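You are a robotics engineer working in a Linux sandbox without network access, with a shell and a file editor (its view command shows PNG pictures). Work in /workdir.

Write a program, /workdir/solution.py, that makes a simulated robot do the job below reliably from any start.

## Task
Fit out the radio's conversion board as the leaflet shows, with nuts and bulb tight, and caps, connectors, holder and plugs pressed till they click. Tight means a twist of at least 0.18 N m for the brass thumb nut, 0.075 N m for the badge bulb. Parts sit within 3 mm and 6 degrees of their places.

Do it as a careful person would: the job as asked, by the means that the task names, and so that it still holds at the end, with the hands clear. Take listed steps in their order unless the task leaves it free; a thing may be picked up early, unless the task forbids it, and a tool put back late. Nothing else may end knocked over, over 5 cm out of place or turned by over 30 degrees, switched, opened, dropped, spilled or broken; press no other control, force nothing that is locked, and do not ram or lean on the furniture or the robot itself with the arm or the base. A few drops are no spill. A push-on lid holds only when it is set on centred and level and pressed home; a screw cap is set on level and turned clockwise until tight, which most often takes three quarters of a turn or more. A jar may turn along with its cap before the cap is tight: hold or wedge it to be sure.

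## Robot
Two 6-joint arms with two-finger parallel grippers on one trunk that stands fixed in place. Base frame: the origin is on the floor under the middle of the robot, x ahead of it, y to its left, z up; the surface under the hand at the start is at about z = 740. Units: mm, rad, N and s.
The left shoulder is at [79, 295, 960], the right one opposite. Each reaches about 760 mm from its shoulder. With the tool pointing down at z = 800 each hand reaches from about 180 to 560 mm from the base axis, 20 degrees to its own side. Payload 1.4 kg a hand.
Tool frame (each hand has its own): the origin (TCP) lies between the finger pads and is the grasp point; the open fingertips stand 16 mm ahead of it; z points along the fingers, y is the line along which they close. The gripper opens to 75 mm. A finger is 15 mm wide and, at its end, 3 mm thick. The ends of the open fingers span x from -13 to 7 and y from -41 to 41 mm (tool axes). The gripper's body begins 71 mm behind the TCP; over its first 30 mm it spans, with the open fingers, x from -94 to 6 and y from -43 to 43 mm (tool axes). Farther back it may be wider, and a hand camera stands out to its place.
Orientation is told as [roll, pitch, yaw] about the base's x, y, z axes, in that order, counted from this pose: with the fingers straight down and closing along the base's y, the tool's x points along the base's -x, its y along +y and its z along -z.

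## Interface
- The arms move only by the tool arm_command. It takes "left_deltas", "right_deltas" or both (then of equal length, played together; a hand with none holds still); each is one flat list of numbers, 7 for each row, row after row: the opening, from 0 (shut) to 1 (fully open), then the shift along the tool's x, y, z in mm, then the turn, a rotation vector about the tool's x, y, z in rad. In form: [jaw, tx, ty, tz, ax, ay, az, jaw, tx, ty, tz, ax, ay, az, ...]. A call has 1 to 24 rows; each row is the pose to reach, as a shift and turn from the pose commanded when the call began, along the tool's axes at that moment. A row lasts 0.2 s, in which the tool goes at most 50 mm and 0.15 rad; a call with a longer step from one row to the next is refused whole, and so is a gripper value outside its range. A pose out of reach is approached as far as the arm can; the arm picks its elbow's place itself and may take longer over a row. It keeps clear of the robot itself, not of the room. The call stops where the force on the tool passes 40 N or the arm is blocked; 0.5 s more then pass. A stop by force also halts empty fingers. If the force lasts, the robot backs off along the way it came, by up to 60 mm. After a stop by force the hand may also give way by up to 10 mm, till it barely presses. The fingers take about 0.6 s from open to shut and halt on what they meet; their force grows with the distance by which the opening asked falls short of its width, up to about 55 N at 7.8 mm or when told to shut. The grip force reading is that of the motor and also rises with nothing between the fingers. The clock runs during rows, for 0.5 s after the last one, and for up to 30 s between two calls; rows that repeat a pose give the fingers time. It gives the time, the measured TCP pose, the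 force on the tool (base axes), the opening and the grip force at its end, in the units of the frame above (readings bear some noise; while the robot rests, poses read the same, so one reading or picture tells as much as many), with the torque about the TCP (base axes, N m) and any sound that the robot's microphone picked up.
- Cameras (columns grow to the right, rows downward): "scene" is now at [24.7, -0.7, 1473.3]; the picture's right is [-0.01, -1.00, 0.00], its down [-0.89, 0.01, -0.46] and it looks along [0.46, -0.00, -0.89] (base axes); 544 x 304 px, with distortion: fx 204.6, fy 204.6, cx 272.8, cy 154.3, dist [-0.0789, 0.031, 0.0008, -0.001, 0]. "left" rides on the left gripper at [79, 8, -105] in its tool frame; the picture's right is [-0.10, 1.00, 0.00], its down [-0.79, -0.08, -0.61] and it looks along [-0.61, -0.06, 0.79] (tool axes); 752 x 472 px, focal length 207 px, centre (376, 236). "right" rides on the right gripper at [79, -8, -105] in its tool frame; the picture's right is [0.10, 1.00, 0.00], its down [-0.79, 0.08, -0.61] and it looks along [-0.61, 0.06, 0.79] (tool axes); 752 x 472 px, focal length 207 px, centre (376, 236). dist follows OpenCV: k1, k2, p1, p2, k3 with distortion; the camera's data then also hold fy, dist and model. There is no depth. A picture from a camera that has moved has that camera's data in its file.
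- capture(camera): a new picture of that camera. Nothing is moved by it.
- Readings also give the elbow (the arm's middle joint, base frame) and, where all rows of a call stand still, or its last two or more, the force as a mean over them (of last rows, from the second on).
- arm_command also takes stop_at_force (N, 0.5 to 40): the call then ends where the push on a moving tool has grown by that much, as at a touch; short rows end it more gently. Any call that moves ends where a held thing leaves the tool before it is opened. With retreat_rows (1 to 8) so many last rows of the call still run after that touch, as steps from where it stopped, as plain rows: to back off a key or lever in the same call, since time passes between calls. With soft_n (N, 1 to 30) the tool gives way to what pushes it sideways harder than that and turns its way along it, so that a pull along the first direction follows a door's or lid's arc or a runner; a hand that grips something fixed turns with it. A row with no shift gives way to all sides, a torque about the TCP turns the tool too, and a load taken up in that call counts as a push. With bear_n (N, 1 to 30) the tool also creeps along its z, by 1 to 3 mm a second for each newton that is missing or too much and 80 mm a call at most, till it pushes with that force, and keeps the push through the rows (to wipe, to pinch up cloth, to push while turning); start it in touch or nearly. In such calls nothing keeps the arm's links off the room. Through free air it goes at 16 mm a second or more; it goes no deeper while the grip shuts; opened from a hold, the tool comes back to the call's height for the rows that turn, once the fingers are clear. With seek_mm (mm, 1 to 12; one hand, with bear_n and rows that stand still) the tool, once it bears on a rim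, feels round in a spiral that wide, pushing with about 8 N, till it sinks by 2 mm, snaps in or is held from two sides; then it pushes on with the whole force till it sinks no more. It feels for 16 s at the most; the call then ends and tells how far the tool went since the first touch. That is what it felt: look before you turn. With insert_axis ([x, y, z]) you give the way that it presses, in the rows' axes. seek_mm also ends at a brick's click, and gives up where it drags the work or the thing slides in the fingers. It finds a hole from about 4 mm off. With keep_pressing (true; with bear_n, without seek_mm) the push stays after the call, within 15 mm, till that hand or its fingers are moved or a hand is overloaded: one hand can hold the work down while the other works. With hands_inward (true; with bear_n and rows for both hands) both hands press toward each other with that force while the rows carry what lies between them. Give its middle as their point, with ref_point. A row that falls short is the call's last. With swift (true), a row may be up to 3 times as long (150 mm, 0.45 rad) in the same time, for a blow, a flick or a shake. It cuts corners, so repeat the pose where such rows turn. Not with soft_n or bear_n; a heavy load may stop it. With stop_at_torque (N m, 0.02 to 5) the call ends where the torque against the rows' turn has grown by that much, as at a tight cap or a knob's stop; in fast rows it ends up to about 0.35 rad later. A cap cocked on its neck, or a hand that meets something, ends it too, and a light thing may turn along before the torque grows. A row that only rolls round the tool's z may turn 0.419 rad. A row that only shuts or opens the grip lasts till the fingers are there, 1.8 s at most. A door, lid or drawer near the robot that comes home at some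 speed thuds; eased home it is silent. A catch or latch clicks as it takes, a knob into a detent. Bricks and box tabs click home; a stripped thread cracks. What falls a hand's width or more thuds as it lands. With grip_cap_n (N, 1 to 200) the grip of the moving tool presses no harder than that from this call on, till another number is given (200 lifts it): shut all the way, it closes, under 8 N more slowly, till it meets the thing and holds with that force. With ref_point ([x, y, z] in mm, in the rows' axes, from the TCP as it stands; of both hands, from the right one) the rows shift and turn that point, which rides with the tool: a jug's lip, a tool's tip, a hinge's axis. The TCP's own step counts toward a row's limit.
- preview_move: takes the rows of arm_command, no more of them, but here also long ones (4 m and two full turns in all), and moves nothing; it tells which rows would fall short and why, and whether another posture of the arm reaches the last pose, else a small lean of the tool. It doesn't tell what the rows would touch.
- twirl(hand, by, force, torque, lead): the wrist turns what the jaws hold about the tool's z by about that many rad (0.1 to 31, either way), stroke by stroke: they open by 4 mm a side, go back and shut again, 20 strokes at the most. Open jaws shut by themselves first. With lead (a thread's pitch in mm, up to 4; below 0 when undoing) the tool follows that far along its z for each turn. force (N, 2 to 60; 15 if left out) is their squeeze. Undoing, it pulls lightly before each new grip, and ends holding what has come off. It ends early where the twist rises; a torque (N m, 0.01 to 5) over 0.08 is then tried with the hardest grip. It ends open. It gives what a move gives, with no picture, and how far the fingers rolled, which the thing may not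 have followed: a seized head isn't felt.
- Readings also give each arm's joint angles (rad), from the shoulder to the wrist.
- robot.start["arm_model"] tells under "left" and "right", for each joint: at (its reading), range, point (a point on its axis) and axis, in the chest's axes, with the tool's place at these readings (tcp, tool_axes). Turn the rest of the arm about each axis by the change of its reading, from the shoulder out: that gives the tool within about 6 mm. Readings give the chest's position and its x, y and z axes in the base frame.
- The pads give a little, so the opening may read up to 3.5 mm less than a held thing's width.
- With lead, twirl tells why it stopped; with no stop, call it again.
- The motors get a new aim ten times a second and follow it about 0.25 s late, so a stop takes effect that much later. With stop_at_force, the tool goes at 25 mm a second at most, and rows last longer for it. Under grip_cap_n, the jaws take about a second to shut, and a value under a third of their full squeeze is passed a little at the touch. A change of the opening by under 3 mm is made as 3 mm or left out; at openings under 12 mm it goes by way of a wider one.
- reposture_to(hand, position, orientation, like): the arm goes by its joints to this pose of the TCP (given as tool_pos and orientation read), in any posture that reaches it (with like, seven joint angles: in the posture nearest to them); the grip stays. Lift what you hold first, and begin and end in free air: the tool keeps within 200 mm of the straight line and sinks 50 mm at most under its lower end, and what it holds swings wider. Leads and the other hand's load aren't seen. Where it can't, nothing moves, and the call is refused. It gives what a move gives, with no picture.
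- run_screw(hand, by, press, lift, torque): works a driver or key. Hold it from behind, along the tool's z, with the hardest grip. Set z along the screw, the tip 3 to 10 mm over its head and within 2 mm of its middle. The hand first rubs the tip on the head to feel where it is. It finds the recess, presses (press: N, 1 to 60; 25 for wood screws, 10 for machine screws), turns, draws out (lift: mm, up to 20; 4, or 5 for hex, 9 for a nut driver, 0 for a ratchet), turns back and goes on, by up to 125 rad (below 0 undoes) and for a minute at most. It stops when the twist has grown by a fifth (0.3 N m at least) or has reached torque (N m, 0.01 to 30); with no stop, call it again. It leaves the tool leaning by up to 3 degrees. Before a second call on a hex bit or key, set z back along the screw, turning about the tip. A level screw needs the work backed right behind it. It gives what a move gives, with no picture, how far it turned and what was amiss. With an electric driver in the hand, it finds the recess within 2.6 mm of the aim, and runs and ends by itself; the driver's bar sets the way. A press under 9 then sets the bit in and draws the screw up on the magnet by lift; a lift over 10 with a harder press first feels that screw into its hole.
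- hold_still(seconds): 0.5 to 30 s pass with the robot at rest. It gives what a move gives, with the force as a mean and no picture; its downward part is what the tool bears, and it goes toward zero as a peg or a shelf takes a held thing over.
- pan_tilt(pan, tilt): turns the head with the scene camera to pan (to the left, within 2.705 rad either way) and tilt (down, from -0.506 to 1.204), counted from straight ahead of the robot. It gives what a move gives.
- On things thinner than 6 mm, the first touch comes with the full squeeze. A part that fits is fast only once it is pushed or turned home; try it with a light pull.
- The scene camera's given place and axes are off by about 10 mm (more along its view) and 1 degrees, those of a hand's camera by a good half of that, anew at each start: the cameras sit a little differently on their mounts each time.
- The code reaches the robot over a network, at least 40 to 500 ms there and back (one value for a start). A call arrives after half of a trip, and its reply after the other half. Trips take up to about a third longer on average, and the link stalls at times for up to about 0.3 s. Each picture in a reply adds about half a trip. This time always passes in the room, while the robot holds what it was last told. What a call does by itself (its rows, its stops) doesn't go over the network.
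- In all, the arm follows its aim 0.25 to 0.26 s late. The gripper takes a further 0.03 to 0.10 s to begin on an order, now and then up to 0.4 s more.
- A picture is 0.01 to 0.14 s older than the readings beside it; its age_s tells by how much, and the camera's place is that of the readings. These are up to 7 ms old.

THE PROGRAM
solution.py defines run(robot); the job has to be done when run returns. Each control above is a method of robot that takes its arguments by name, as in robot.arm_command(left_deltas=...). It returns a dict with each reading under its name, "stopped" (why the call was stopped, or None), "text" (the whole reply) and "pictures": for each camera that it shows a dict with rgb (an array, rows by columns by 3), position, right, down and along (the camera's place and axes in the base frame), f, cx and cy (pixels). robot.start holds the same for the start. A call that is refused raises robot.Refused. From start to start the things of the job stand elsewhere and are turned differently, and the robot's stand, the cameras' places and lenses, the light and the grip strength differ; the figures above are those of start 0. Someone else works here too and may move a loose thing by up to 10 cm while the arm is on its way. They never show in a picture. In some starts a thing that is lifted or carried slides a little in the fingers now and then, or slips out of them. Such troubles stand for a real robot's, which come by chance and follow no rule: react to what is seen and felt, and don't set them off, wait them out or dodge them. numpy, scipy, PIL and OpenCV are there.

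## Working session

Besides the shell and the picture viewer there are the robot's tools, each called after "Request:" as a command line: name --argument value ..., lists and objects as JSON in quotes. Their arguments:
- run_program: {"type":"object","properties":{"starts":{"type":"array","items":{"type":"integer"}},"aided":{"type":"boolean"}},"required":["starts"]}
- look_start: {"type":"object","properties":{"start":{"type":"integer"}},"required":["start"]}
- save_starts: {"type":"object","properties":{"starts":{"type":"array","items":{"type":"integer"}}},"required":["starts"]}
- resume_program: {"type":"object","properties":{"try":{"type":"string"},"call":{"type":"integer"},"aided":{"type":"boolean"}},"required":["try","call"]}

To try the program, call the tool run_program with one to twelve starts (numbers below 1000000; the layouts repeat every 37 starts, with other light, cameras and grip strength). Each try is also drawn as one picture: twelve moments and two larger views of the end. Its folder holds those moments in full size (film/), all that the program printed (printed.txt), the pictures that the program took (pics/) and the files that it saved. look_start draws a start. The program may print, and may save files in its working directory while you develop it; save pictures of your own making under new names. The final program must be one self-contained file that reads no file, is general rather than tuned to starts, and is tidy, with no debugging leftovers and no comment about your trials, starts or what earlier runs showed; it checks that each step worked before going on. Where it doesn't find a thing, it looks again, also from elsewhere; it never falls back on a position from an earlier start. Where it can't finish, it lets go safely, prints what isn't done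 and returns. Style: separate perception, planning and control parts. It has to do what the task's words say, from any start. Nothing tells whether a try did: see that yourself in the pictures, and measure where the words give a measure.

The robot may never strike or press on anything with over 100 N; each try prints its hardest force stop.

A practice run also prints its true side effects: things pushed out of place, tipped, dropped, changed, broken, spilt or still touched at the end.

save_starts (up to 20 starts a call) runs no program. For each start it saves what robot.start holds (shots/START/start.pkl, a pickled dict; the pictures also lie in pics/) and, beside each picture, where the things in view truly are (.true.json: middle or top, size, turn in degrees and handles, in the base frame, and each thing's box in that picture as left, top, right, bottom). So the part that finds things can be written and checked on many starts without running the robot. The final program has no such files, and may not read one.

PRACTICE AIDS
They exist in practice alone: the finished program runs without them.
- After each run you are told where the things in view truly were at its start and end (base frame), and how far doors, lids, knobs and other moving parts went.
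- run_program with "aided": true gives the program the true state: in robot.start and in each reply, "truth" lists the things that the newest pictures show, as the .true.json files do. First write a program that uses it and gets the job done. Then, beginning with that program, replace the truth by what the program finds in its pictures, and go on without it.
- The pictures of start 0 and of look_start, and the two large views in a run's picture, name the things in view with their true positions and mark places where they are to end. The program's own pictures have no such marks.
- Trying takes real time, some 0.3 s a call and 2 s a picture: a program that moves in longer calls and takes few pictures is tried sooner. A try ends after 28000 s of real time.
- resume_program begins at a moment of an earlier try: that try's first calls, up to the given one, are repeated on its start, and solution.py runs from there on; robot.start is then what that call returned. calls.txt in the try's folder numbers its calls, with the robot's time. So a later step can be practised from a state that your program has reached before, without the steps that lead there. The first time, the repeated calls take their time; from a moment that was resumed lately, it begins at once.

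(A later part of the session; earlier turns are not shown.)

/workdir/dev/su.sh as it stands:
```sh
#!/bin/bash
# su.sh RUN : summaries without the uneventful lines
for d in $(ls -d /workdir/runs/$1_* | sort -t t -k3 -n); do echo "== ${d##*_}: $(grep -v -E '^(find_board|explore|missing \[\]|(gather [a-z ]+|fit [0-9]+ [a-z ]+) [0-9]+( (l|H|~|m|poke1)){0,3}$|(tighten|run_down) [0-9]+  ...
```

```bash
cd /workdir && cat src/h_skills.py
```

```text
# ======================================================================================
# Control: handling parts
# ======================================================================================

class Fitter:
    """Looks, picks, lays, sets in, presses and screws with either hand."""
    PECKS = 6

    def __init__(self, robot):
        self.robot, self.scene = robot, Scene(robot.start)
        self.planner = Planner(self.scene)
        self.hands = {arm: Hand(robot, self.scene, arm) for arm in self.scene.arms.values()}
        self.finger_views = dict.fromkeys(self.hands, 0)

    # ---- travelling and looking

    def park(self, hand):
        if not hand.parked:
            hand.jaw = 1.0
            hand.follow(self.planner.path(hand.arm, hand.parking, hand.balls))
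            hand.parked = True

    def travel(self, hand, target):
        for other in self.hands.values():
            if other is not hand:
                self.park(other)
        if hand.held and hand.held.kind is SUPPLY:
            way = self.planner.lead_in(hand.arm, target, hand.balls, hand.held, hand.leg.trailing)
            if way:
                hand.follow(way, 0.5)
                hand.leg.trailing = True
        hand.follow(self.planner.path(hand.arm, target, hand.balls))

    def come_over(self, hand, target):
        """Goes to target(), a pose on the board, after a look from above the board's fittings."""
        for _ in range(3):
            meant = target()
            self.travel(hand, self.planner.raised(hand.arm, meant, hand.balls, TABLE + STUD_TOP + 10))
            view = hand.look()
            seen = self.scene.track_board(view)
            if hand.held:
                self.scene.track_held(view, hand.held)
            if seen is False:
                raise Trouble("the board is not where it was")
            if norm(target()[:3, 3] - meant[:3, 3]) < 8:
                return hand.glide(target(), 0.4)
        raise Trouble("the board does not keep still")

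    def observe(self, point, distance, arm=None, sight=-UP):
        arm, tool = self.planner.viewpoint(point, distance, arm, sight)
        hand = self.hands[arm]
        hand.jaw = 1.0
        self.travel(hand, tool)
        view = hand.look()
        if self.finger_views[arm] < 4:
            self.finger_views[arm] += bool(self.scene.track_fingers(view))
        return view

    def views_of(self, thing):
        """Pictures of a thing: first from where a hand is, then from two sides."""
        hand = min(self.hands.values(), key=lambda h: norm(h.arm.pose[:3, 3] - thing.middle))
        yield hand.look()
        for side in (1, -1):
            yield self.observe(thing.middle, 110 + 1.5 * thing.kind.radius, sight=unit(np.array([0.3, 0.5 * side, -1])))

    def find_board(self):
        for hand in self.hands.values():
            if self.scene.board.known:
                self.park(hand)
            else:
                hand.follow([hand.arm.reach(hand.parking)[0]])
                hand.parked = True
        for pan, tilt in ((0, 1.0), (0.15, 0.85), (-0.15, 1.15)):
            self.robot.pan_tilt(pan=pan, tilt=tilt)
            if self.scene.overview(self.robot.capture(camera="scene")["pictures"]["scene"]):
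                return
        raise Trouble("the board is not to be seen")

    def regain_board(self):
        """Looks for the board from above after it was missed, in the end with the head camera."""
        for side in (1, -1):
            sight = unit(np.array([0.35, 0.5 * side, -1]))
            if self.scene.track_board(self.observe(self.scene.board.middle, 290, sight=sight)):
                return
        self.find_board()

    def _outlooks(self, arm):
        return self.scene.board.pose[:3, 3] + np.array(
            [(-130, 100, 0), (-90, 280, 0), (80, 280, 0), (-60, 400, 0)]) * (1, arm.side, 1)

    def explore(self):
        """Looks over the board and the whole mat with both hands."""
        scene = self.scene
        for arm in self.hands:
            for attempt in range(5):
                sight = unit(np.array([0.35, 0.5 * arm.side * (-1) ** attempt, -1]))
                if scene.track_board(self.observe(scene.board.middle, 270, arm, sight)) and attempt:
                    break
            for point in self._outlooks(arm):
                scene.survey(self.observe(point, 270, arm))

    def search(self, kind, near):
        """Looks from `near` outward till all things of the kind are found."""
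        around = near * (1, 1, 0) + TABLE * UP + np.array([(0, 0, 0), (-70, 0, 0), (40, 70, 0), (40, -70, 0)])
        farther = np.vstack([*map(self._outlooks, self.hands), self.scene.board.pose[:3, 3]])
        for point in [*around, *sorted(farther, key=lambda p: norm(p - near))]:
            with suppress(Trouble):
                self.scene.survey(self.observe(point, 180 if norm(point - near) < 100 else 250))
            self.review(self.scene.surplus())
            if self.scene.loose(kind) and kind not in self.scene.missing():
                return
        self.review(t for t in self.scene.parts if t.loose and not self.scene.loose(kind))
        if not self.scene.loose(kind):
            raise Trouble(f"no {kind.name} is to be found")

    def review(self, things):
        """Takes a close look at things that may have been mistaken."""
        for thing in things:
            with suppress(Trouble):
                self.inspect(thing)

    def inspect(self, thing):
        """Takes a close look from above, to be sure which way round a part lies."""
        radius, grain = thing.kind.radius, thing.grain
        for distance in (85, 70):
            if thing.known and not thing.inspected:
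                view, thing.grain = self.observe(thing.middle, distance + 1.6 * radius), np.inf
                self.scene.survey(view, 1.2)
                thing.inspected, grain = thing.grain < 0.55 + radius / 120, min(thing.grain, grain)
        thing.grain = grain
        if not thing.known:
            raise Trouble(f"the {thing.kind.name} is not where it was")

    def cord_by(self, thing):
        """Looks from above whether the cord is in the way of taking a part."""
        view = self.observe(thing.middle, 140 + thing.kind.radius)
        self.scene.survey(view)
        if not thing.known:
            raise Trouble(f"the {thing.kind.name} is not where it was")
        return self.scene.cord_by(view, thing)

    # ---- taking and leaving

    def drag(self, thing, arm, first, last):
        """Draws a far part nearer under the back of a finger."""
        hand, believed = self.hands[arm], thing.middle
        self.travel(hand, shifted(first, 45 * UP))
        hand.close(20)
        for height in (24, 12):
            view = hand.look()
            self.scene.track_around(view, thing)
            self.scene.track(view, thing, 1)
            hand.glide(shifted(first, thing.middle - believed + height * UP), 0.3)
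        for tool in (first, last):
            hand.glide(shifted(tool, thing.middle - believed), 0.12, 0)
        hand.rise(40)
        thing.forget()
        self.scene.survey(self.observe(apply(last, (0, 0, FINGER[0, 0])), 120))

    def pick(self, thing, leg):
        scene, hand, kind = self.scene, self.hands[leg.arm], thing.kind

        def grasp():
            return aligned(kind, squared(thing), leg.start) @ leg.grasp

        hand.jaw = min(leg.gap / FULL_GAP, 1.0)
        self.travel(hand, shifted(grasp(), 30 * UP))
        view = hand.look()
        scene.track_around(view, thing)
        if not (scene.track(view, thing, 0.5, 0.6, 12) or scene.track(view, thing, 3)
                or scene.track_propped(view, thing)):
            thing.known = False
            scene.survey(view)
            raise Trouble(f"the {kind.name} is not where it was")
        if not self.planner.can_take(hand.arm, grasp(), leg.gap, thing):
            raise Trouble(f"the {kind.name} cannot be taken as planned")
        hand.glide(shifted(grasp(), 16 * UP))
        hand.glide(shifted(grasp(), 0.5 * UP), 0.25)
        view = hand.look()
        scene.track_around(view, thing)
        scene.track(view, thing, 0.2)
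        hand.settle(grasp(), tolerance=1.4)
        if hand.bears and hand.arm.pose[2, 3] > grasp()[2, 3] + 3.5:
            raise Trouble(f"the fingers do not get down round the {kind.name}")
        hand.close(kind.squeeze)
        leg.start = aligned(kind, squared(thing), leg.start)
        scene.mat |= scene.footprint(kind, thing.pose, 10)
        self._take_hold(hand, thing, leg)
        for plug in scene.loose(PLUG) if kind is SUPPLY else ():
            leg.trailing = apply(inv(thing.pose), plug.middle)[0] < CORD_ROOT[0] - 25
            plug.forget()
        hand.rise(25)
        if not hand.grips(leg.width):
            raise Trouble(f"the {kind.name} is not held right")
        scene.track_held(hand.look(), thing)
        return hand

    @staticmethod
    def _take_hold(hand, thing, leg):
        """Follows how the closing fingers have turned and centred a part."""
        tool, pinched = hand.arm.pose, leg.width is None
        if pinched:
            turned = in_line(thing.kind, leg.start, leg.start @ leg.grasp, hand.arm.gap)
            thing.local = turned @ inv(leg.start) @ thing.pose
            leg.grasp, leg.width = inv(turned) @ leg.start @ leg.grasp, hand.arm.gap + 1
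        thing.hand_to(hand.arm)
        hand.held, hand.leg = thing, leg
        thing.loosen([1.1, 3, 0.4, 5 * DEG, 1 * DEG, 5 * DEG], tool[:3, :3])
        thing.constrain(tool @ inv(leg.grasp), [99, 0.1, 99, 0.4 * DEG, 99, 0.4 * DEG], tool[:3, :3], hand.arm)
        if pinched:
            thing.loosen([3, 3, 2, 4 * DEG, 4 * DEG, 10 * DEG])

    @staticmethod
    def let_go(hand, host=None):
        hand.held.hand_to(host)
        hand.held = None
        hand.open(hand.arm.gap + RELEASE_PLAY + 1.5)
        hand.withdraw()

    def lay(self, hand, where=None):
        """Sets the held part down at a pose on the mat, and sees how it comes to rest."""
        scene, thing = self.scene, hand.held
        if where is None:
            where = self.planner.resting_place(thing, hand.leg)

        def tool(height):
            level = where @ hand.leg.grasp
            part = level @ thing.local
            M = shifted(level, apply(where, thing.kind.middle) - apply(part, thing.kind.middle))
            under = min(apply(M @ thing.local, thing.kind.corners)[:, 2].min(), lowest(M, gripper_balls(hand.arm.gap)))
            return shifted(M, (height + scene.floor_under(M[:3, 3]) - under) * UP)

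        self.travel(hand, tool(20))
        view = hand.look()
        scene.track_board(view)
        if not hand.grips(hand.arm.gap):
            raise Trouble(f"the {thing.kind.name} has slipped")
        scene.track_held(view, thing)
        hand.glide(tool(4), 0.25)
        hand.glide(tool(0.3), 0.1)
        self.let_go(hand)
        thing.put(settled(thing.kind, thing.pose, scene.floor_under(thing.middle)),
                  [3, 3, 0.2, 0.6 * DEG, 0.6 * DEG, 6 * DEG])
        view = hand.look()
        if not scene.track(view, thing):
            thing.known = False
            scene.survey(view)

    def recover(self):
        """Gets both hands empty and clear, whatever went wrong."""
        self.planner.setbacks.append(max(self.hands.values(), key=lambda hand: not hand.parked).arm.pose)
        for hand in self.hands.values():
            if hand.held and hand.arm.gap > 4:
                hand.held.inspected = False
                with suppress(Trouble):
                    hand.rise(hand.held.kind.entry + 8, 0.2)
                    self.lay(hand)
            if hand.held:
                hand.held.forget()
                hand.held = None
            if not hand.parked:
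                with suppress(Trouble):
                    hand.open(max(hand.arm.gap + RELEASE_PLAY, 20))
                    hand.glide(self.planner.raised(hand.arm, hand.arm.pose, hand.balls, TABLE + 50), 0.3)
        if self.scene.board_missed:
            with suppress(Trouble):
                self.regain_board()

    # ---- fitting

    def set_in(self, hand, place):
        """Lowers the held part into its place and lets go; tells whether it clicked. Where it
        lands on the rim, it is lifted and tried again where the opening most likely is."""
        thing, kind = hand.held, place.kind

        def goal():
            return aligned(kind, place.pose, hand.leg.end) @ hand.leg.lean

        def tool(height, aside=(0, 0)):
            return shifted(goal(), (*aside, height)) @ inv(thing.local)

        def offset():
            return thing.pose[:3, 3] - goal()[:3, 3]

        self.come_over(hand, lambda: tool(kind.entry + 12))
        self._sight(hand, place)
        search = RimSearch(kind.capture, thing.doubt(place.host, thing.pose[:3, 3])[:2, :2])
        for _ in range(self.PECKS):
            if not self.planner.can_take(hand.arm, tool(kind.stop), hand.leg.width, thing):
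                raise Trouble(f"the {kind.name} cannot be set in as it is held")
            hand.glide(tool(kind.entry + 3, search.aim), 0.15)
            self._sight(hand, place)
            hand.settle(tool(kind.entry + 3, search.aim), thing.local[:3, 3])
            clicks, tried = hand.clicks, offset()[:2]
            free_way = kind.entry - kind.stop
            hand.glide(tool(kind.entry - min(free_way + 2.5, 8), search.aim), 0.12, 0)
            if free_way < 3 or offset()[2] < kind.entry - min(5, 0.4 * kind.entry):
                if free_way > 7:
                    hand.glide(tool(kind.stop - 1.5, search.aim), 0.15, 0)
                if kind.clicks and hand.clicks == clicks:
                    hand.press(thing.local[:3, 3], offset()[2] + 4)
                if hand.clicks == clicks:
                    self._sight(hand, place)
                inside = min(kind.entry - 2, 5) if kind.clicks else kind.stop + 0.3 * free_way + 1
                if hand.clicks > clicks or offset()[2] < inside and norm(offset()[:2]) < kind.capture + 2.5:
                    place.part = thing
                    self.let_go(hand, place.host)
                    return hand.clicks > clicks
            search.missed(tried)
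            hand.glide(tool(kind.entry + 7, search.aim), 0.2, 0)
        raise Trouble(f"the {kind.name} does not go in")

    def _sight(self, hand, place):
        """Sees where the held part and its place are."""
        scene, view = self.scene, hand.look()
        seen = scene.track_board(view)
        for thing in scene.things:
            if thing.parent is scene.board and (thing.kind is AMP or thing is place.host):
                seen = scene.track(view, thing, 0.15, 0.45, 16) or scene.track(view, thing, 1) or seen
        if seen is False:
            raise Trouble("the board is not where it was")
        if not hand.grips(hand.leg.width):
            raise Trouble(f"the {place.kind.name} has slipped")
        scene.track_held(view, hand.held)

    def press_home(self, place, force):
        """Presses a part that stands in its place with the shut fingertips; True on a click."""
        thing = place.part
        arm, poke, point = self.planner.poke(thing, place.pose)
        hand = self.hands[arm]

        def tool(height):
            return shifted(place.pose @ poke, (thing.pose[2, 3] - place.pose[2, 3] + height) * UP)

        self.travel(hand, tool(30))
        hand.close(20)
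        self.come_over(hand, lambda: tool(12))
        self.scene.track(hand.look(), thing)
        hand.settle(tool(4), point)
        clicks = hand.clicks
        hand.glide(tool(-2), 0.1, 0)
        clicked = hand.clicks > clicks or hand.press(point, place.kind.stop + 5, force)
        hand.rise(25)
        return clicked

    def screw(self, place, turns):
        """Turns a part clockwise, stroke by stroke; True if it is tight within so many turns."""
        scene, thing, thread = self.scene, place.part, place.kind.thread
        arm, stroke, width = self.planner.stroke(thing, place.pose)
        hand, sweep = self.hands[arm], (len(stroke) - 1) * STROKE_STEP / (2 * np.pi)

        def tools(height=0.0):
            return shifted(place.pose @ stroke, (place.height + height) * UP)

        hand.jaw = (width + STROKE_PLAY) / FULL_GAP
        self.come_over(hand, lambda: tools(20)[0])
        goal, firmness, frictions = place.turns + turns, 0, []
        for n in count():
            if n % 4 == 0:
                scene.track_board(hand.look())
                hand.glide(tools(3 if n else 8)[0], 0.2)
                hand.settle(tools()[0], tolerance=1.4)
            hand.close(thread.squeeze)
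            if not hand.grips(width):
                raise Trouble(f"the {thing.kind.name} is not between the fingers")
            push = thread.push * (place.height < thread.pitch)
            stopped = hand.trace(tools(-0.7)[1:], 0.4 if firmness else 1.0, push=push, stop_at_torque=thread.limit)
            reached = int(norm(tools()[:, :3, :3] - arm.pose[:3, :3], axis=(1, 2)).argmin())
            place.turns += sweep * reached / (len(stroke) - 1)
            hard = stopped and reached <= 2 or n > 0 and hand.moment[2] - np.mean(frictions) > thread.tight
            firmness = firmness + 1 + hard if stopped or hard else 0
            if push:
                hand.trace(tools()[reached:reached + 1], 0.5)
            hand.open(width + STROKE_PLAY)
            if firmness >= 3 or place.turns >= goal and not firmness:
                hand.rise(25)
                return firmness >= 3
            hand.trace(tools()[reached::-1], 1.1)
            frictions.append(np.clip(-hand.moment[2], 0, 0.1))
```

```bash
cd /workdir && cat src/i_job.py && cat src/g_control.py
```

```text
# ======================================================================================
# The job
# ======================================================================================

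@dataclass(eq=False)
class Place:
    """Where the leaflet wants a part: on the board, or on the part in another place."""
    kind: Kind
    on: object
    at: tuple
    part: Thing = None
    turns: float = 0.0      # how far the part has been screwed in
    fast: bool = False      # clicked home or screwed tight

    @property
    def host(self):
        return self.on.part if isinstance(self.on, Place) else self.on

    @property
    def pose(self):
        return self.host.pose @ pose(p=self.at)

    @property
    def height(self):
        """How far over its seat the part should stand by now."""
        thread = self.kind.thread
        return max(self.kind.stop - self.turns * thread.pitch, 0) if thread else 0.0

    def vacate(self):
        """Takes the part to be loose again, and gives it."""
        part, self.part, self.turns = self.part, None, 0.0
        part.hand_to(None)
        return part

    @property
    def done(self):
        return self.part is not None and (self.fast or not (self.kind.clicks or self.kind.thread))


def leaflet_steps(board):
    amp, holder = Place(AMP, board, (*AMP_AT, BOARD_TOP + 14)), Place(HOLDER, board, (*SEAT_AT, 16))
    posts = [AMP_AT + xy for xy in AMP_HOLES]
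    return [*[Place(SPACER, board, (*xy, BOARD_TOP)) for xy in posts], amp,
            *[Place(CAP, board, (*xy, BOARD_TOP + 14 + PCB)) for xy in posts],
            *[Place(TERMINAL, amp, (*xy, PCB)) for xy in SOCKETS_AT],
            Place(SUPPLY, board, (*TRAY_AT, BOARD_TOP)), Place(BAR, board, (*TRAY_AT, BOARD_TOP + 32)),
            *[Place(NUT, board, (*xy, BOARD_TOP + 44)) for xy in STUDS_AT],
            Place(PLUG, amp, (*JACK_AT, 4)),
            *[Place(LEVER, board, (*xy, BOARD_TOP)) for xy in CLIPS_AT],
            holder, Place(BULB, holder, (0, 0, 27))]


class Job:
    """Works through the leaflet."""
    TRIES = 8

    def __init__(self, robot):
        self.fitter = Fitter(robot)
        self.scene, self.planner = self.fitter.scene, self.fitter.planner
        self.places = leaflet_steps(self.scene.board)

    def attempt(self, action, *args):
        """Does a step; after trouble, gets the hands clear and tries it another way."""
        self.planner.setbacks.clear()
        for n in range(self.TRIES):
            try:
                return action(*args)
            except Trouble:
                self.fitter.recover()
                if n == self.TRIES - 1:
                    raise

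    def choose(self, kind):
        """A loose part of the kind; it is looked for if none is known."""
        scene, board = self.scene, self.scene.board.middle
        self.fitter.review(scene.surplus())
        if not scene.loose(kind):
            lost = [t.middle for t in scene.parts if t.kind is kind and not t.known]
            self.fitter.search(kind, scene.cord_root[0] if kind is PLUG else [*lost, board][0])
        return min(scene.loose(kind), key=lambda t: norm(t.middle - board) / 1000 + 2 * self.planner.blur(()))

    def plan(self, find_leg, thing, *goal):
        """A leg for the thing; if there seems to be none, its surroundings get a closer look."""
        try:
            return find_leg(thing, *goal)
        except Trouble:
            self.scene.survey(self.fitter.observe(thing.middle, 100 + thing.kind.radius))
            raise

    def complete(self):
        """Looks for the parts that have not been seen yet."""
        self.fitter.review(self.scene.surplus())
        for kind in LOOSE_KINDS:
            if kind in self.scene.missing() and kind is not STAND:
                with suppress(Trouble):
                    self.fitter.search(kind, self.scene.board.middle)

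    def bring_near(self, thing):
        for _ in range(3):
            if is_far(thing):
                self.fitter.inspect(thing)
            way = is_far(thing) and self.planner.drag(thing)
            if way:
                self.fitter.drag(thing, *way)
            if not thing.known:
                raise Trouble(f"the {thing.kind.name} has rolled away")

    def move(self, thing):
        """Lays a part in the open; the plug is lifted so that its cord clears the studs."""
        self.bring_near(thing)
        hand = self.fitter.pick(thing, self.plan(self.planner.haul, thing))
        if thing.kind is PLUG and norm(thing.middle - self.scene.cord_root[0]) < CORD_LENGTH - 60:
            hand.rise(100)
        self.fitter.lay(hand)

    def gather(self, kind):
        """Moves into the open those parts of a kind to which the board's fittings would bar the way."""
        for thing in self.scene.loose(kind):
            if thing.loose and self.planner.hemmed_in(thing, [FITTINGS] + [CORD_ARCH] * (kind not in (CAP, TERMINAL))):
                self.move(thing)

    def clear_cord(self, place):
        """Where the cord has come to lie along the supply, lifts the plug over the studs on to
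        the mat. If that fails twice, the supply is taken out and set in anew."""
        if place.part and len(self.planner.setbacks) in (2, 5):
            self.move(place.vacate())
        if not place.part:
            self.fit(place)
        for _ in range(3):
            tangled, plug = self.fitter.cord_by(place.part), self.choose(PLUG)
            root, outward = self.scene.cord_root
            if not tangled and (plug.middle - root) @ outward > 0:
                return
            self.move(plug)
        raise Trouble("the cord stays in the way")

    def untangle(self, thing):
        """Gets the cord away from a part that is to be taken, by moving the plug or else the part."""
        for _ in range(3):
            if not self.fitter.cord_by(thing):
                return
            plug = None if len(self.planner.setbacks) % 3 == 2 else self.choose(PLUG)
            self.move(plug if plug and self.planner.has_room_for(plug) else thing)

    def fetch(self, place):
        """Gives a hand that holds a part as the place needs it."""
        thing = self.choose(place.kind)
        for _ in range(6):
            self.bring_near(thing)
            if thing.kind.rests[0] is not UPRIGHT or thing.pose[2, 2] < 0.7:
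                self.fitter.inspect(thing)
            if thing.kind.cord_free and len(self.planner.setbacks) < 5:
                self.untangle(thing)
            leg = self.plan(self.planner.next_leg, thing, place.pose)
            hand = self.fitter.pick(thing, leg)
            if leg.lean is not None:
                return hand
            self.fitter.lay(hand, leg.end)
            if not thing.loose:
                thing = self.choose(place.kind)
        raise Trouble(f"the {place.kind.name} cannot be turned the right way")

    def confirm(self, place):
        """Checks that the part stands in its place, by one clear sight or two fair ones."""
        thing, kind, scene, sights = place.part, place.kind, self.scene, 0
        tolerance = 2.8 + (kind.stop - place.height) * bool(kind.thread) * UP
        for view in self.fitter.views_of(thing):
            scene.track_board(view)
            seat = shifted(aligned(kind, place.pose, thing.pose), place.height * UP)
            thing.put(seat, [1, 1, 2, DEG, DEG, DEG], place.host)
            clear = scene.track(view, thing, share=0.66)
            seen = clear or scene.track(view, thing, share=0.4)
            if seen and (abs(thing.middle - apply(seat, kind.middle)) < tolerance).all():
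                sights += 2 if clear else 1
            if sights > 1 or place.fast:
                return
        place.vacate().forget()
        raise Trouble(f"the {kind.name} is not in its place")

    def reclaim(self, place):
        """Sees whether a part that has been lost stands in its place."""
        view, thing = self.fitter.observe(place.pose[:3, 3], 110 + 1.5 * place.kind.radius), self.scene.spare(place.kind)
        self.scene.track_board(view)
        last = thing.pose
        thing.put(shifted(place.pose, place.kind.stop / 2 * UP), [1, 1, 1 + place.kind.stop / 2, DEG, DEG, DEG], place.host)
        if self.scene.shows_at(view, thing):
            place.part = thing
        else:
            thing.put(last, Scene.AT_REST)
            thing.forget()

    def fit(self, place):
        if place.part is None and self.planner.setbacks and place.kind in self.scene.missing():
            self.reclaim(place)
        if place.part is None:
            place.fast = self.fitter.set_in(self.fetch(place), place)
        self.confirm(place)
        if place.kind.clicks and not place.fast:
            place.fast = any(self.fitter.press_home(place, force) for force in (28, 36))
        if place.kind.clicks and not place.fast:
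            self.confirm(place)
            place.fast = place.part.pose[2, 3] < place.pose[2, 3] + 0.9
            if not place.fast:
                place.vacate()
                raise Trouble(f"the {place.kind.name} does not click")
        if place.kind is PLUG:
            self.planner.reserved = [CORD_ARCH]
        if not place.kind.thread:
            place.part.constrain(aligned(place.kind, place.pose, place.part.pose),
                                 [0.7, 0.7, 0.1, 0.1 * DEG, 0.1 * DEG, DEG], against=place.host)

    def run_down(self, place):
        """Screws a nut down to just over the bar, which would tip if it were clamped at one end."""
        if self.planner.setbacks:
            self.fit(place)
        self.fitter.screw(place, (place.height - 1.3) / place.kind.thread.pitch)

    def tighten(self, place):
        if self.planner.setbacks:
            self.fit(place)
        place.fast = self.fitter.screw(place, place.height / place.kind.thread.pitch + 3)
        if not place.fast:
            raise Trouble(f"the {place.kind.name} does not get tight")

    def steps(self):
        nuts = [place for place in self.places if place.kind is NUT]
        yield from ((step,) for step in (self.fitter.find_board, self.fitter.explore, self.complete))
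        yield from ((self.gather, kind) for kind in (BAR, LEVER, BULB, HOLDER, NUT, TERMINAL, CAP))
        for place in self.places:
            yield self.fit, place
            if place.kind is SUPPLY:
                yield from ((self.clear_cord, place), (self.fit, place))
            if place is nuts[0]:
                yield self.run_down, place
            elif place.kind.thread:
                yield self.tighten, place
            if place is nuts[1]:
                yield from ((self.tighten, nut) for nut in nuts)

    def run(self):
        for action, *args in self.steps():
            try:
                self.attempt(action, *args)
            except Trouble as trouble:
                if action not in (self.gather, self.clear_cord):
                    print(f"Stopped: {trouble}.")
                    break
        for hand in self.fitter.hands.values():
            with suppress(Trouble):
                self.fitter.park(hand)
        left = [place.kind.name for place in self.places if not place.done]
        print(f"Not done: {', '.join(left)}." if left else "The board is fitted out.")


def run(robot):
    Job(robot).run()
# ======================================================================================
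# Control: one hand
# ======================================================================================

class Hand:
    """Drives one arm so that its true tool, not its command, goes where it is sent."""
    STIFFNESS = np.array([370, 370, 370, 16, 16, 16]) * 1e3     # of the joints, N mm / rad
    ROW_SHIFT, ROW_TURN, ROWS = 42.0, 0.125, 22

    def __init__(self, robot, scene, arm):
        self.robot, self.scene, self.arm = robot, scene, arm
        self.aim, self.jaw, self.parked = self.told, 1.0, False
        self.held, self.leg = None, None
        self.force, self.moment, self.clicks = np.zeros(3), np.zeros(3), 0

    @property
    def told(self):
        return chain(self.arm.side, self.arm.q)[0]

    @property
    def balls(self):
        own = gripper_balls(max(self.arm.gap, self.jaw * FULL_GAP))
        if self.held is None:
            return own
        points = apply(self.held.local, self.held.kind.hull)
        return np.vstack([own, np.c_[points, np.zeros(len(points))]])

    @property
    def parking(self):
        return pose(tool_axes(0.7 * self.arm.side, 0.12), (285, 480 * self.arm.side, 1000))

    @property
    def bears(self):
        """Whether the tool rests on something."""
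        return self.force[2] > 7

    def grips(self, width):
        return self.jaw == 0 and max(width - 4.5, 4) < self.arm.gap < width + 1.5

    def _listen(self, reply):
        for sounds in re.findall("heard:(.*)", reply["text"]):
            self.clicks += len(re.findall("snap|click", sounds)) - sounds.count("pop")
        return reply

    def look(self):
        name = self.arm.name
        return self.scene.view_from(self.arm, self._listen(self.robot.capture(camera=name))["pictures"][name])

    def _send(self, aims, **options):
        """One call, a row for each aim. Tells whether a torque that was waited for ended it."""
        arm, rows = self.arm, []
        for aim in aims:
            rows += [self.jaw, *untwist(inv(self.aim) @ aim)]
        try:
            reply = self._listen(self.robot.arm_command(**{arm.name + "_deltas": list(map(float, rows))}, **options))
        except self.robot.Refused as refusal:
            raise Trouble(f"move refused: {refusal}")
        self.force = np.array(reply.get(arm.name + "_mean force", reply[arm.name + "_force"]))
        self.moment = np.array(reply[arm.name + "_moment"])
        arm.moved_to(arm.told_pose(reply), self.force)
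        arm.gap, self.parked = reply[arm.name + "_finger_gap"], False
        behind = "short by" in reply["text"] and norm((self.told - aims[-1])[:3, 3]) > 35 and not self.bears
        self.aim = self.told if reply["stopped"] or behind else aims[-1]
        if behind:
            raise Trouble("the arm falls short")
        if reply["stopped"] and "torque grew" not in reply["stopped"]:
            raise Trouble(f"move stopped: {reply['stopped']}")
        return bool(reply["stopped"])

    def follow(self, readings, pace=1.0, trust=0.6, **options):
        """Runs through joint readings, easing in and out. The share `trust` of what the
        tool then falls short is made up for in all later moves."""
        readings = np.array([solve_joints(self.arm.side, self.aim)[0], *readings])
        tools = np.array([chain(self.arm.side, q)[0] for q in readings])
        steps = np.array([untwist(D) for D in inv(tools[:-1]) @ tools[1:]])
        rows = np.maximum(norm(steps[:, :3], axis=1) / self.ROW_SHIFT, norm(steps[:, 3:], axis=1) / self.ROW_TURN)
        along = np.r_[0, np.cumsum(np.maximum(rows, abs(np.diff(readings, axis=0)).max(1) / 0.2) + 1e-6)] / pace
        speeds = np.ones(int(along[-1] + 2.3) if along[-1] > 0.3 else 1)
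        speeds[[0, -1]] = 0.5, 0.2
        at = np.cumsum(speeds) / speeds.sum() * along[-1]
        route = np.array([np.interp(at, along, joint) for joint in readings.T]).T
        for part in np.array_split(route, (len(route) - 1) // self.ROWS + 1):
            if self._send([chain(self.arm.side, q)[0] for q in part], **options):
                return True
        self.aim = self.aim @ twist(trust * (not self.bears) * untwist(inv(self.aim) @ self.told))
        return False

    def _pushing(self, q, push, point=(0, 0, 0)):
        """The aim with which the soft joints, held at q, push down at a point of the tool frame."""
        tool, points, axes = chain(self.arm.side, q)
        return q + push * (np.cross(apply(tool, point) - points, -UP) * axes).sum(1) / self.STIFFNESS

    def trace(self, tools, pace, trust=0.0, push=0.0, **options):
        return self.follow([self._pushing(self.arm.joints_for(M), push) for M in tools], pace, trust, **options)

    def glide(self, target, pace=0.5, trust=0.6):
        """Takes the tool straight to the target."""
        self.trace(line(self.arm.pose, target), pace, trust)

    def rise(self, height, pace=0.4):
        """Lifts the tool, as straight as the arm's reach allows."""
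        self.glide(self.arm.within_reach(shifted(self.arm.pose, height * UP)), pace)

    def withdraw(self):
        """Draws the open fingers back from a part, and up."""
        M = self.arm.pose
        self.glide(self.arm.within_reach(shifted(M, 16 * UP - 16 * M[:3, 2])), 0.4)

    def settle(self, target, point=(0, 0, 0), tolerance=1.1):
        """Comes down on the target, and hops till a point of the tool frame is within the
        tolerance. Always arriving from above keeps the joints' friction the same.
        Where it rests on something, it aims a little higher."""
        for _ in range(4):
            if self.bears:
                target = shifted(target, 1.5 * UP)
            elif norm((apply(target, point) - apply(self.arm.pose, point)) * (1, 1, 0.7)) < tolerance:
                break
            self.trace([shifted(target, 5 * UP), target], 0.12, 0.6)

    def press(self, point, way, limit=28.0):
        """Pushes down at a point of the tool frame, harder and harder, till a click is heard
        or the tool has gone that way; then it eases off. True after a click."""
        q, clicks, floor = solve_joints(self.arm.side, self.aim)[0], self.clicks, self.arm.pose[2, 3] - way
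        for push in np.arange(6, 2.2 * limit, 5):
            self._send([chain(self.arm.side, self._pushing(q, f, point))[0] for f in (push - 2.5, push, push, push)])
            if self.clicks > clicks or self.force[2] > limit or self.arm.pose[2, 3] < floor:
                break
        self.trace([self.arm.pose], 0.4)
        return self.clicks > clicks

    def open(self, gap):
        self.jaw = min(gap / FULL_GAP, 1.0)
        self._send([self.aim], grip_cap_n=200)

    def close(self, force):
        self.jaw = 0.0
        self._send([self.aim] * 2, grip_cap_n=force)
```

```bash
cd /workdir && dev/su.sh 038 300
```

```text
== start112: missing ['thumb nut'];complete 30 r s;clear_cord 11 power supply 527;14 thumb nut 697 m ~ m ~ m m m m [745: does not go in] l;cpu 113 calls 1198 left [];
== start113: missing ['thumb nut'];complete 29 r r r r r s;11 power supply 501 H l ^;clear_cord 11 power supply 543 r r s;cpu 112 calls 1079 left [];
== start115: missing ['amplifier'];complete 29 r r r r s;4 amplifier 181 H l H l H l H l H l H l [273: cannot be turned the right way] H l H l H l H l H l H l [367: cannot be turned the right way] H ~ [379: : the held thing left the t] r r r r r r r r s l;11 power supply 730 H l ^;clear_cord 11 power supply 773 s;18 lamp holder 1156 l ~ ~ poke1;cpu 157 calls 1329 left [];
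== start116: missing ['stand'];complete 31 r r;0 spacer 54 r r r;1 spacer 84 r;10 terminal block 391 l l [440: : the held thing left the to] s;11 power supply 471 CORD r H l H l ^;clear_cord 11 power supply 533;15 plug 824 l s l l;cpu 123 calls 1080 left [];
== start117: missing ['thumb nut'];complete 29 s;0 spacer 65 r;3 spacer 157 s;clear_cord 11 power supply 527 r r s;cpu 110 calls 1071 left [];
== start118: 4 amplifier 166 D D [194: has rolled away] s D H l;clear_cord 11 power supply 581 r s;15 plug 879 r s [898: is not where it was] s [909: is not where it was] r r r r s l s l ~;cpu 151 calls 1190 left [];
== start119: 3 spacer 111 m m m m m m [161: does not go in] l m;11 power supply 512 H l ^;clear_cord 11 power supply 561 s;18 lamp holder 960 l [984: is not where it was] s;19 bulb 1019 l m m m m m m [1090: does not go in] ~ l m m [1146: is not in its place] r [1186: no bulb is to be found] r [1230: no bulb is to be found] [1271: no bulb is to be found] r [1313: no bulb is to be found] r r [1357: no bulb is to be found] r r r [1403: no bulb is to be found];FAILED 19;cpu 189 calls 1406 left [19];
== start120: complete 31 r s;0 spacer 70 r;11 power supply 483 H l ^;clear_cord 11 power supply 524 r r s;15 plug 834 [836: is not where it was] r s ~ l s l s l l s l;cpu 126 calls 1163 left [];
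== start122: gather cap 29 D D H l;11 power supply 499 H l ^;clear_cord 11 power supply 543 r r s;13 thumb nut 578 r m;cpu 113 calls 1051 left [];
== start123: missing ['amplifier'];complete 29 r r s;gather thumb nut 68 H [77: no free path];clear_cord 11 power supply 525;14 thumb nut 636 s H l;cpu 146 calls 1034 left [];
== start124: 11 power supply 477 ^;clear_cord 11 power supply 502 s;13 thumb nut 532 r;14 thumb nut 629 r r r r r r r r [678: no thumb nut is to be found] r r r r [720: no thumb nut is to be found] r r [759: no thumb nut is to be found] r [796: no thumb nut is to be found] r r [835: no thumb nut is to be found] r r s m m m m m m [896: does not go in] l [908: is not where it was] s [93;FAILED 14;cpu 183 calls 1186 left [14];
== start126: missing ['stand'];complete 30 r r;gather cap 35 D [52: has rolled away];6 cap 220 D [239: has rolled away] l;8 cap 335 s D [354: has rolled away] s D [379: has rolled away] s [403: is not where it was] s [417: is not where it was] s H [463: the fingers do not get down round the cap] H l l;11 power supply 642 H l ^;clear_cord 11 power supply 688 s;15 plug 1087 H l l r s l s l r s l;19 bulb 1365 m m m m ~;cpu 170 calls 1451 left [];
```

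```bash
cd /workdir && cat src/e_scene.py
```

```text
class Scene:
    """Everything that is known about the bench, kept up to date from the hand cameras."""
    CELL = 5.0
    CELLS = np.stack(np.meshgrid(np.arange(130, 850, CELL), np.arange(-720, 720, CELL), indexing="ij"), -1)
    AT_REST = np.array([20, 20, 0.2, 0.6 * DEG, 0.6 * DEG, 20 * DEG])

    def __init__(self, start):
        self.belief = Belief()
        self.arms = {name: Arm(self.belief, name, start) for name in ("left", "right")}
        self.board, self.leaflet = Thing(self.belief, BOARD), Thing(self.belief, LEAFLET)
        self.parts, self.board_missed = [], False
        self.mat = np.zeros(self.CELLS.shape[:2], bool)

    @property
    def things(self):
        return [t for t in (self.board, self.leaflet, *self.parts) if t.known]

    def last_seen(self, kind):
        """The pose in which the only thing of its kind was last seen; at worst the board's."""
        return max([self.board] + [t for t in self.parts if t.kind is kind],
                   key=lambda t: (t.kind is kind, t.known)).pose

    @property
    def cord_root(self):
        """Where the cord leaves the power supply, and the direction in which it does."""
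        supply = self.last_seen(SUPPLY)
        return apply(supply, CORD_ROOT), -supply[:3, 0]

    def loose(self, kind):
        return [t for t in self.parts if t.kind is kind and t.loose]

    def tally(self, kind):
        return sum(t.kind is kind for t in self.things)

    def missing(self):
        return [kind for kind in LOOSE_KINDS if self.tally(kind) < kind.count]

    def surplus(self):
        """Loose things of a kind of which too many are known, the least well seen first."""
        for thing in sorted(self.parts, key=lambda t: -t.grain):
            if thing.loose and self.tally(thing.kind) > thing.kind.count:
                yield thing

    def spare(self, kind):
        """A thing of that kind that stands for nothing yet."""
        thing = next((t for t in self.parts if t.kind is kind and not t.known), None)
        if thing is None:
            thing = Thing(self.belief, kind)
            self.parts.append(thing)
        return thing

    def overview(self, picture):
        """Places board and leaflet roughly from the head camera; tells whether both were seen."""
        view = View(picture, camera_pose(picture))
        (board_score, board), (leaflet_score, leaflet) = find_board(view), find_leaflet(view)
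        if board_score > 0.5 and leaflet_score > 0.35:
            self.board.put(self._as_before(board), [15, 15, 0.05, 1e-4, 1e-4, 2.5 * DEG])
            self.leaflet.put(leaflet, [7, 12, 0.05, 1e-4, 1e-4, 2 * DEG], self.board)
            self.leaflet.hand_to(None)
        return board_score > 0.5 and leaflet_score > 0.35

    def _as_before(self, M):
        """Of the two ways round of the board's outline, the one in which the board was known."""
        turned = self.board.known and M[:3, 0] @ self.board.pose[:3, 0] < 0
        return M @ pose(rot("z", np.pi * turned))

    def view_from(self, arm, picture):
        view = View(picture, arm.pose @ arm.mount)
        view.arm = arm
        return view

    def bodies_around(self, view, but=()):
        """The grippers and all things in the picture, bar some."""
        bodies = [b for arm in self.arms.values() if arm not in but
                  for b in gripper_bodies(arm.pose, arm.gap)]
        return bodies + [t.body for t in self.things if t not in but and self.in_view(view, t)]

    @staticmethod
    def in_view(view, thing):
        middle = thing.middle
        return view.shows(view.project(middle), -thing.kind.radius / view.pixel_size(middle))

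    def footprint(self, kind, M, margin):
        """The cells of the mat under a thing at M and within a margin round it."""
        local = apply(inv(M), np.dstack([self.CELLS, np.full(self.mat.shape, apply(M, kind.middle)[2])]))
        return np.maximum(kind.low - local, local - kind.high).max(-1) < margin

    def on_board(self, point):
        return bool((abs(apply(inv(self.board.pose), point)) < BOARD.high)[:2].all())

    def floor_under(self, point):
        return TABLE + BOARD_TOP * self.on_board(point)

    # ---- following what is known

    def measure(self, view, thing, slack=np.zeros(6), axes=np.eye(3), reach=16):
        """Fits a thing that may have moved by `slack` to the picture. Gives the fit and a
        function that adopts it, or None where too little of the thing shows."""
        if not self.in_view(view, thing):
            return None, None
        middle, noise, both = thing.middle, picture_noise(view, thing), np.kron(np.eye(2), axes)
        A = adjoint(pose(p=-middle)) @ (thing.jacobian() - view.arm.jacobian(camera=True))
        spread = self.belief.spread(A) + noise + both @ np.diag(np.square(slack)) @ both.T
        family = [thing] + [t for t in self.things if t.rides_on(thing)]
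        others = self.bodies_around(view, family + [view.arm] * (thing.kind is OPEN_FINGERS))
        doubt = search_reach(view, middle, thing.kind.radius, spread)
        move = rough_move(view, thing.pose, spread) if thing is self.board and doubt > 1.5 * reach else np.zeros(6)
        reach = min(doubt, reach)
        fit = fit_model(view, [t.body for t in family], others, middle, spread, reach, move, 0.8)
        if fit and fit.share < 0.72 and reach < 10 and thing.kind in (BOARD, AMP) and not thing.held:
            wide = fit_model(view, [t.body for t in family], others, middle, 9 * spread, 10, move, 0.8)
            fit = wide if wide and wide.share > fit.share + 0.03 else fit

        def adopt():
            thing.loosen(slack, axes)
            self.belief.update(A, fit.H, fit.g, noise)
            view.camera = view.arm.pose @ view.arm.mount
            return True

        return (fit, adopt) if fit and fit.count >= min(0.5 * thing.kind.radius + 6, 100) else (None, None)

    def track(self, view, thing, slack=0.0, share=0.5, surprise=50, level=True, **search):
        """True if the thing is about where it was believed, False if not, None if unseen."""
        slacks = np.repeat([slack, min(slack / thing.kind.radius, 15 * DEG)], 3)
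        fit, adopt = self.measure(view, thing, slacks * ((1, 1, 0, 0, 0, 1) if level else 1), **search)
        return fit and bool(fit.share > share and fit.surprise < surprise) and adopt()

    def track_propped(self, view, thing):
        """Follows a part that may rest on something, tilted."""
        return self.track(view, thing, 2 + thing.kind.radius / 20, 0.62, level=False)

    def track_board(self, view):
        """Follows the board, and searches the whole picture where it is not found."""
        found = self.track(view, self.board, 0.15, 0.45, 20)
        if found is not None:
            found = bool(found or self.track(view, self.board, 2.5, 0.48) or self.track(view, self.board, 40, 0.6)
                         or self.track(view, self.board, 0.15, 0.3, 6))
            self.board_missed = not found
        return found

    def track_around(self, view, but):
        """Gets the camera's bearings from the board and the other things near by."""
        self.track_board(view)
        for thing in self.parts:
            if thing.loose and thing is not but and view.pixel_size(thing.middle) < 0.06 * thing.kind.radius + 0.4:
                self.track(view, thing, 0.3, 0.6, 16)

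    def track_held(self, view, thing):
        """Follows a part in the fingers, which may be as it was, have slid down or have turned too."""
        closing = view.arm.pose[:3, 1]
        level = unit(np.cross(closing, UP))
        axes, best, adopt, points = np.c_[level, closing, np.cross(level, closing)], 0.45, None, 0
        noise = 1 / thing.kind.radius   # of a share, as small parts have few edge points
        for aside, down, turn, handicap in ((0, 0, 0, 0), (0.6, 5, 0.7, 0.04 + noise), (1.5, 6, 6, 0.08 + 2.4 * noise)):
            fit, then = self.measure(view, thing, [aside, 0, down, 0, turn * DEG, 0], axes)
            if fit and fit.count > 0.7 * points:
                merit = fit.share - handicap - 0.1 * np.log(max(fit.surprise / 6, 1))
                points = max(points, fit.count)
                if merit > best:
                    best, adopt = merit, then
            if best > 0.68:
                break
        return adopt and adopt()

    def track_fingers(self, view):
        """The wide open fingers tell how the camera sits on its gripper."""
        fingers = self.spare(OPEN_FINGERS)
        fingers.put(view.arm.pose, np.full(6, 1e-4), view.arm)
        found = self.track(view, fingers, share=0.55)
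        fingers.known = False
        return found

    # ---- finding what is not

    def survey(self, view, grain=1.9):
        """Follows, forgets and finds the loose things that show in pixels finer than `grain`."""
        self.track_board(view)
        self.track(view, self.leaflet, share=0.4)
        doubted = []
        for thing in sorted(self.parts, key=lambda t: -t.kind.radius):
            if thing.loose and view.pixel_size(thing.middle) < grain:
                tracked, pixel = self.track(view, thing, 0.5), view.pixel_size(thing.middle)
                colours = self._colours_at(view, thing)
                if colours is not None and (not tracked or pixel < 0.8 * thing.grain):
                    doubted.append((thing, tracked or colours > 0.4 and pixel > 0.9 * thing.grain))
        for thing, _ in doubted:
            thing.known = False
        strange = unlike_mat(view.log)
        found = self._search(view, strange, grain)
        for thing, plausible in doubted:
            twin = next((f for f in found if overlap(f[:2], (thing.kind, thing.pose))), None)
            if twin is None:
                thing.known = bool(plausible)
            elif twin[0] is thing.kind and (view.pixel_size(thing.middle) < 1.1 * thing.grain or not plausible):
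                self._settle(view, thing, twin[1])
                found = [f for f in found if f is not twin]
            elif plausible and view.pixel_size(thing.middle) > thing.grain:
                thing.known = True
                found = [f for f in found if f is not twin]
        for kind, M in found:
            self._settle(view, self.spare(kind), M)
        self._chart_mat(view, strange)

    def _settle(self, view, thing, M):
        thing.put(M, self.AT_REST)
        thing.grain, thing.inspected = view.pixel_size(thing.middle), False
        thing.known = bool(self.track(view, thing, reach=5) or self.track_propped(view, thing))

    def shows_at(self, view, thing):
        """Whether both edges and colours tell that the thing is where it is supposed to be."""
        return (self._colours_at(view, thing) or 0) > 0.6 and self.track(view, thing, share=0.55)

    def cord_by(self, view, thing):
        """Whether the cord lies on a part, or where the fingers would catch it with the part."""
        areas = [block((0, 0), size, 0, thing.kind.high[2], CORD) for size in thing.kind.cord_free]
        zone = silhouette(view, [(areas, thing.pose)], 0)
        zone &= ~silhouette(view, [t.body for t in self.things if t.kind in (AMP, LEAFLET)], 4)
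        return (mismatch(view.log[zone], CORD) < 0.4).sum() * view.pixel_size(thing.middle) ** 2 > 25

    def _colours_at(self, view, thing):
        """The share of the thing's place that shows its colours; None unless in plain sight."""
        own = silhouette(view, [thing.body], 0)
        sight = norm(thing.middle - view.eye)
        nearer = [b for b in self.bodies_around(view, [thing, self.board, self.leaflet])
                  if norm(b[1][:3, 3] - view.eye) < sight + 20]
        seen = own & ~silhouette(view, nearer, 2)
        if seen.sum() < max(0.75 * own.sum(), 25) or not view.shows(view.project(thing.middle), 15):
            return None
        return np.mean(np.min([mismatch(view.log[seen], c) for c in thing.kind.palette], axis=0) < 0.8)

    def _search(self, view, strange, grain):
        """Kinds and poses that explain the patches of colour which no known thing covers."""
        found, wanted = [], self.missing()
        known = [(t.kind, t.pose) for t in self.parts if t.loose]
        bodies = self.bodies_around(view)
        slab = silhouette(view, [(BOARD.solids[:1], self.board.pose)], 2)
        fittings = [(BOARD.solids[1:], M) if solids is BOARD.solids else (solids, M) for solids, M in bodies]
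        hidden = silhouette(view, fittings, 2)
        strange = np.where(slab, np.minimum(strange, mismatch(view.log, MDF)), strange)
        for palette in dict.fromkeys(kind.palette for kind in LOOSE_KINDS):
            unlike = np.min([mismatch(view.log, colour) for colour in palette], axis=0)
            for tolerance in (0.9, 0.25):
                for blob in blobs((unlike < tolerance) & (unlike < strange) & ~hidden):
                    spot = view.on_level(blob.mean(0), TABLE + 10)
                    floor = self.floor_under(view.on_level(blob.mean(0), TABLE + BOARD_TOP + 6))
                    kinds = [k for k in LOOSE_KINDS if k.palette == palette and (floor == TABLE or k in wanted)]
                    plain = view.pixel_size(spot) < grain and self._on_bench(spot) and view.shows(blob, 2).all()
                    match = plain and recognise(view, kinds, blob, hidden, floor, bodies)
                    if match and not any(overlap(match, other) for other in found + known):
                        found.append(match)
                        bodies.append((match[0].solids, match[1]))
                        hidden = hidden | silhouette(view, bodies[-1:], 2)
        return found

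    def _on_bench(self, spot):
        x, y = spot[:2] - self.board.pose[:2, 3]
        return -290 < x < 250 and -545 < y < 480 and stretch_to(spot) < 745

    def _chart_mat(self, view, strange):
        points = np.dstack([self.CELLS, np.full(self.mat.shape, TABLE)])
        uv = view.project(points)
        seen = view.shows(uv) & (norm(points - view.eye, axis=-1) < 2 * (view.eye[2] - TABLE))
        u, v = uv[seen].astype(int).T
        bare = cv2.dilate(strange, np.ones((3, 3), "u1"))[v, u] < 0.95
        self.mat[seen] = np.where(silhouette(view, self.bodies_around(view), 4)[v, u], self.mat[seen], bare)


def recognise(view, kinds, blob, hidden, floor, others):
    """Tries the ways in which the kinds could make this blob; gives the best kind and pose."""
    tried, matches = [], []

    def attempt(kind, M, share):
        if any(k is kind and angle_between(kind, M, N) < 35 * DEG for k, N in tried):
            return
        tried.append((kind, M))
        middle, slack = apply(M, kind.middle), 2.5 + 0.06 * kind.radius
        spread = np.diag(np.square([slack, slack, 1, 1 * DEG, 1 * DEG, 12 * DEG]))
        fit = fit_model(view, [(kind.solids, M)], others, middle, spread,
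                        min(search_reach(view, middle, kind.radius, spread), 12))
        if fit and fit.count >= 14 and fit.share > share:
            matches.append((kind, twist(fit.move, middle) @ M, fit.share))

    def best():
        points = np.vstack([apply(M, kind.corners) for kind, M, _ in matches])
        return min(matches, key=lambda m: np.log(shading_error(view, (m[0].solids, m[1]), others, points)) - 0.8 * m[2])

    guesses = [(score, kind, M) for kind in kinds for score, M in guess_poses(view, kind, blob, hidden, floor)]
    guesses.sort(key=lambda guess: -guess[0])
    for score, kind, M in guesses:
        if score > max(0.45, guesses[0][0] - 0.17) and len(tried) < 8:
            attempt(kind, M, 0.48)
    if not matches:
        return None
    kind, M, _ = favourite = best()
    tried, matches = [(kind, M)], [favourite]
    outline = np.vstack([solid.corners for solid in kind.solids if solid.sharp])
    pivot = apply(M, (outline.min(0) + outline.max(0)) / 2)
    for turn in (np.pi, np.pi / 2, -np.pi / 2)[:3 if kind.radius < 16 else 1]:
        attempt(kind, twist(np.r_[0, 0, 0, turn * UP], pivot) @ M, 0.36)
    M = best()[1]
    rest = settled(kind, M, floor)
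    seen, middle = apply(M, kind.middle), apply(rest, kind.middle)
    return kind, shifted(rest, view.on_level(view.project(seen), middle[2]) - middle)


def overlap(a, b):
    """Whether two things, each a kind and a pose, lie in the same place."""
    def inside(kind, M, other, N):
        point = apply(inv(N) @ M, kind.middle)
        return ((point > other.low - 3) & (point < other.high + 3)).all()
    return inside(*a, *b) or inside(*b, *a)


def angle_between(kind, M, N):
    """The least turn that makes a thing at M look as it would at N."""
    R = M[:3, :3].T @ N[:3, :3]
    if not kind.turns:
        return np.arccos(np.clip(R[2, 2], -1, 1))
    same = rot("z", np.arange(kind.turns) * 2 * np.pi / kind.turns)
    return Rotation.from_matrix(R @ same).magnitude().min()


def settled(kind, M, floor=TABLE):
    """The resting pose next to M."""
    up = M[2, :3]
    if not kind.turns and abs(up[2]) < 0.7:
        R = rot("z", np.arctan2(M[1, 2], M[0, 2])) @ ON_SIDE
    else:
        k = abs(up).argmax()
        R = Rotation.align_vectors(UP, M[:3, k] * np.sign(up[k]))[0].as_matrix() @ M[:3, :3]
    return kind.resting(R, apply(M, kind.middle)[:2], floor)
```

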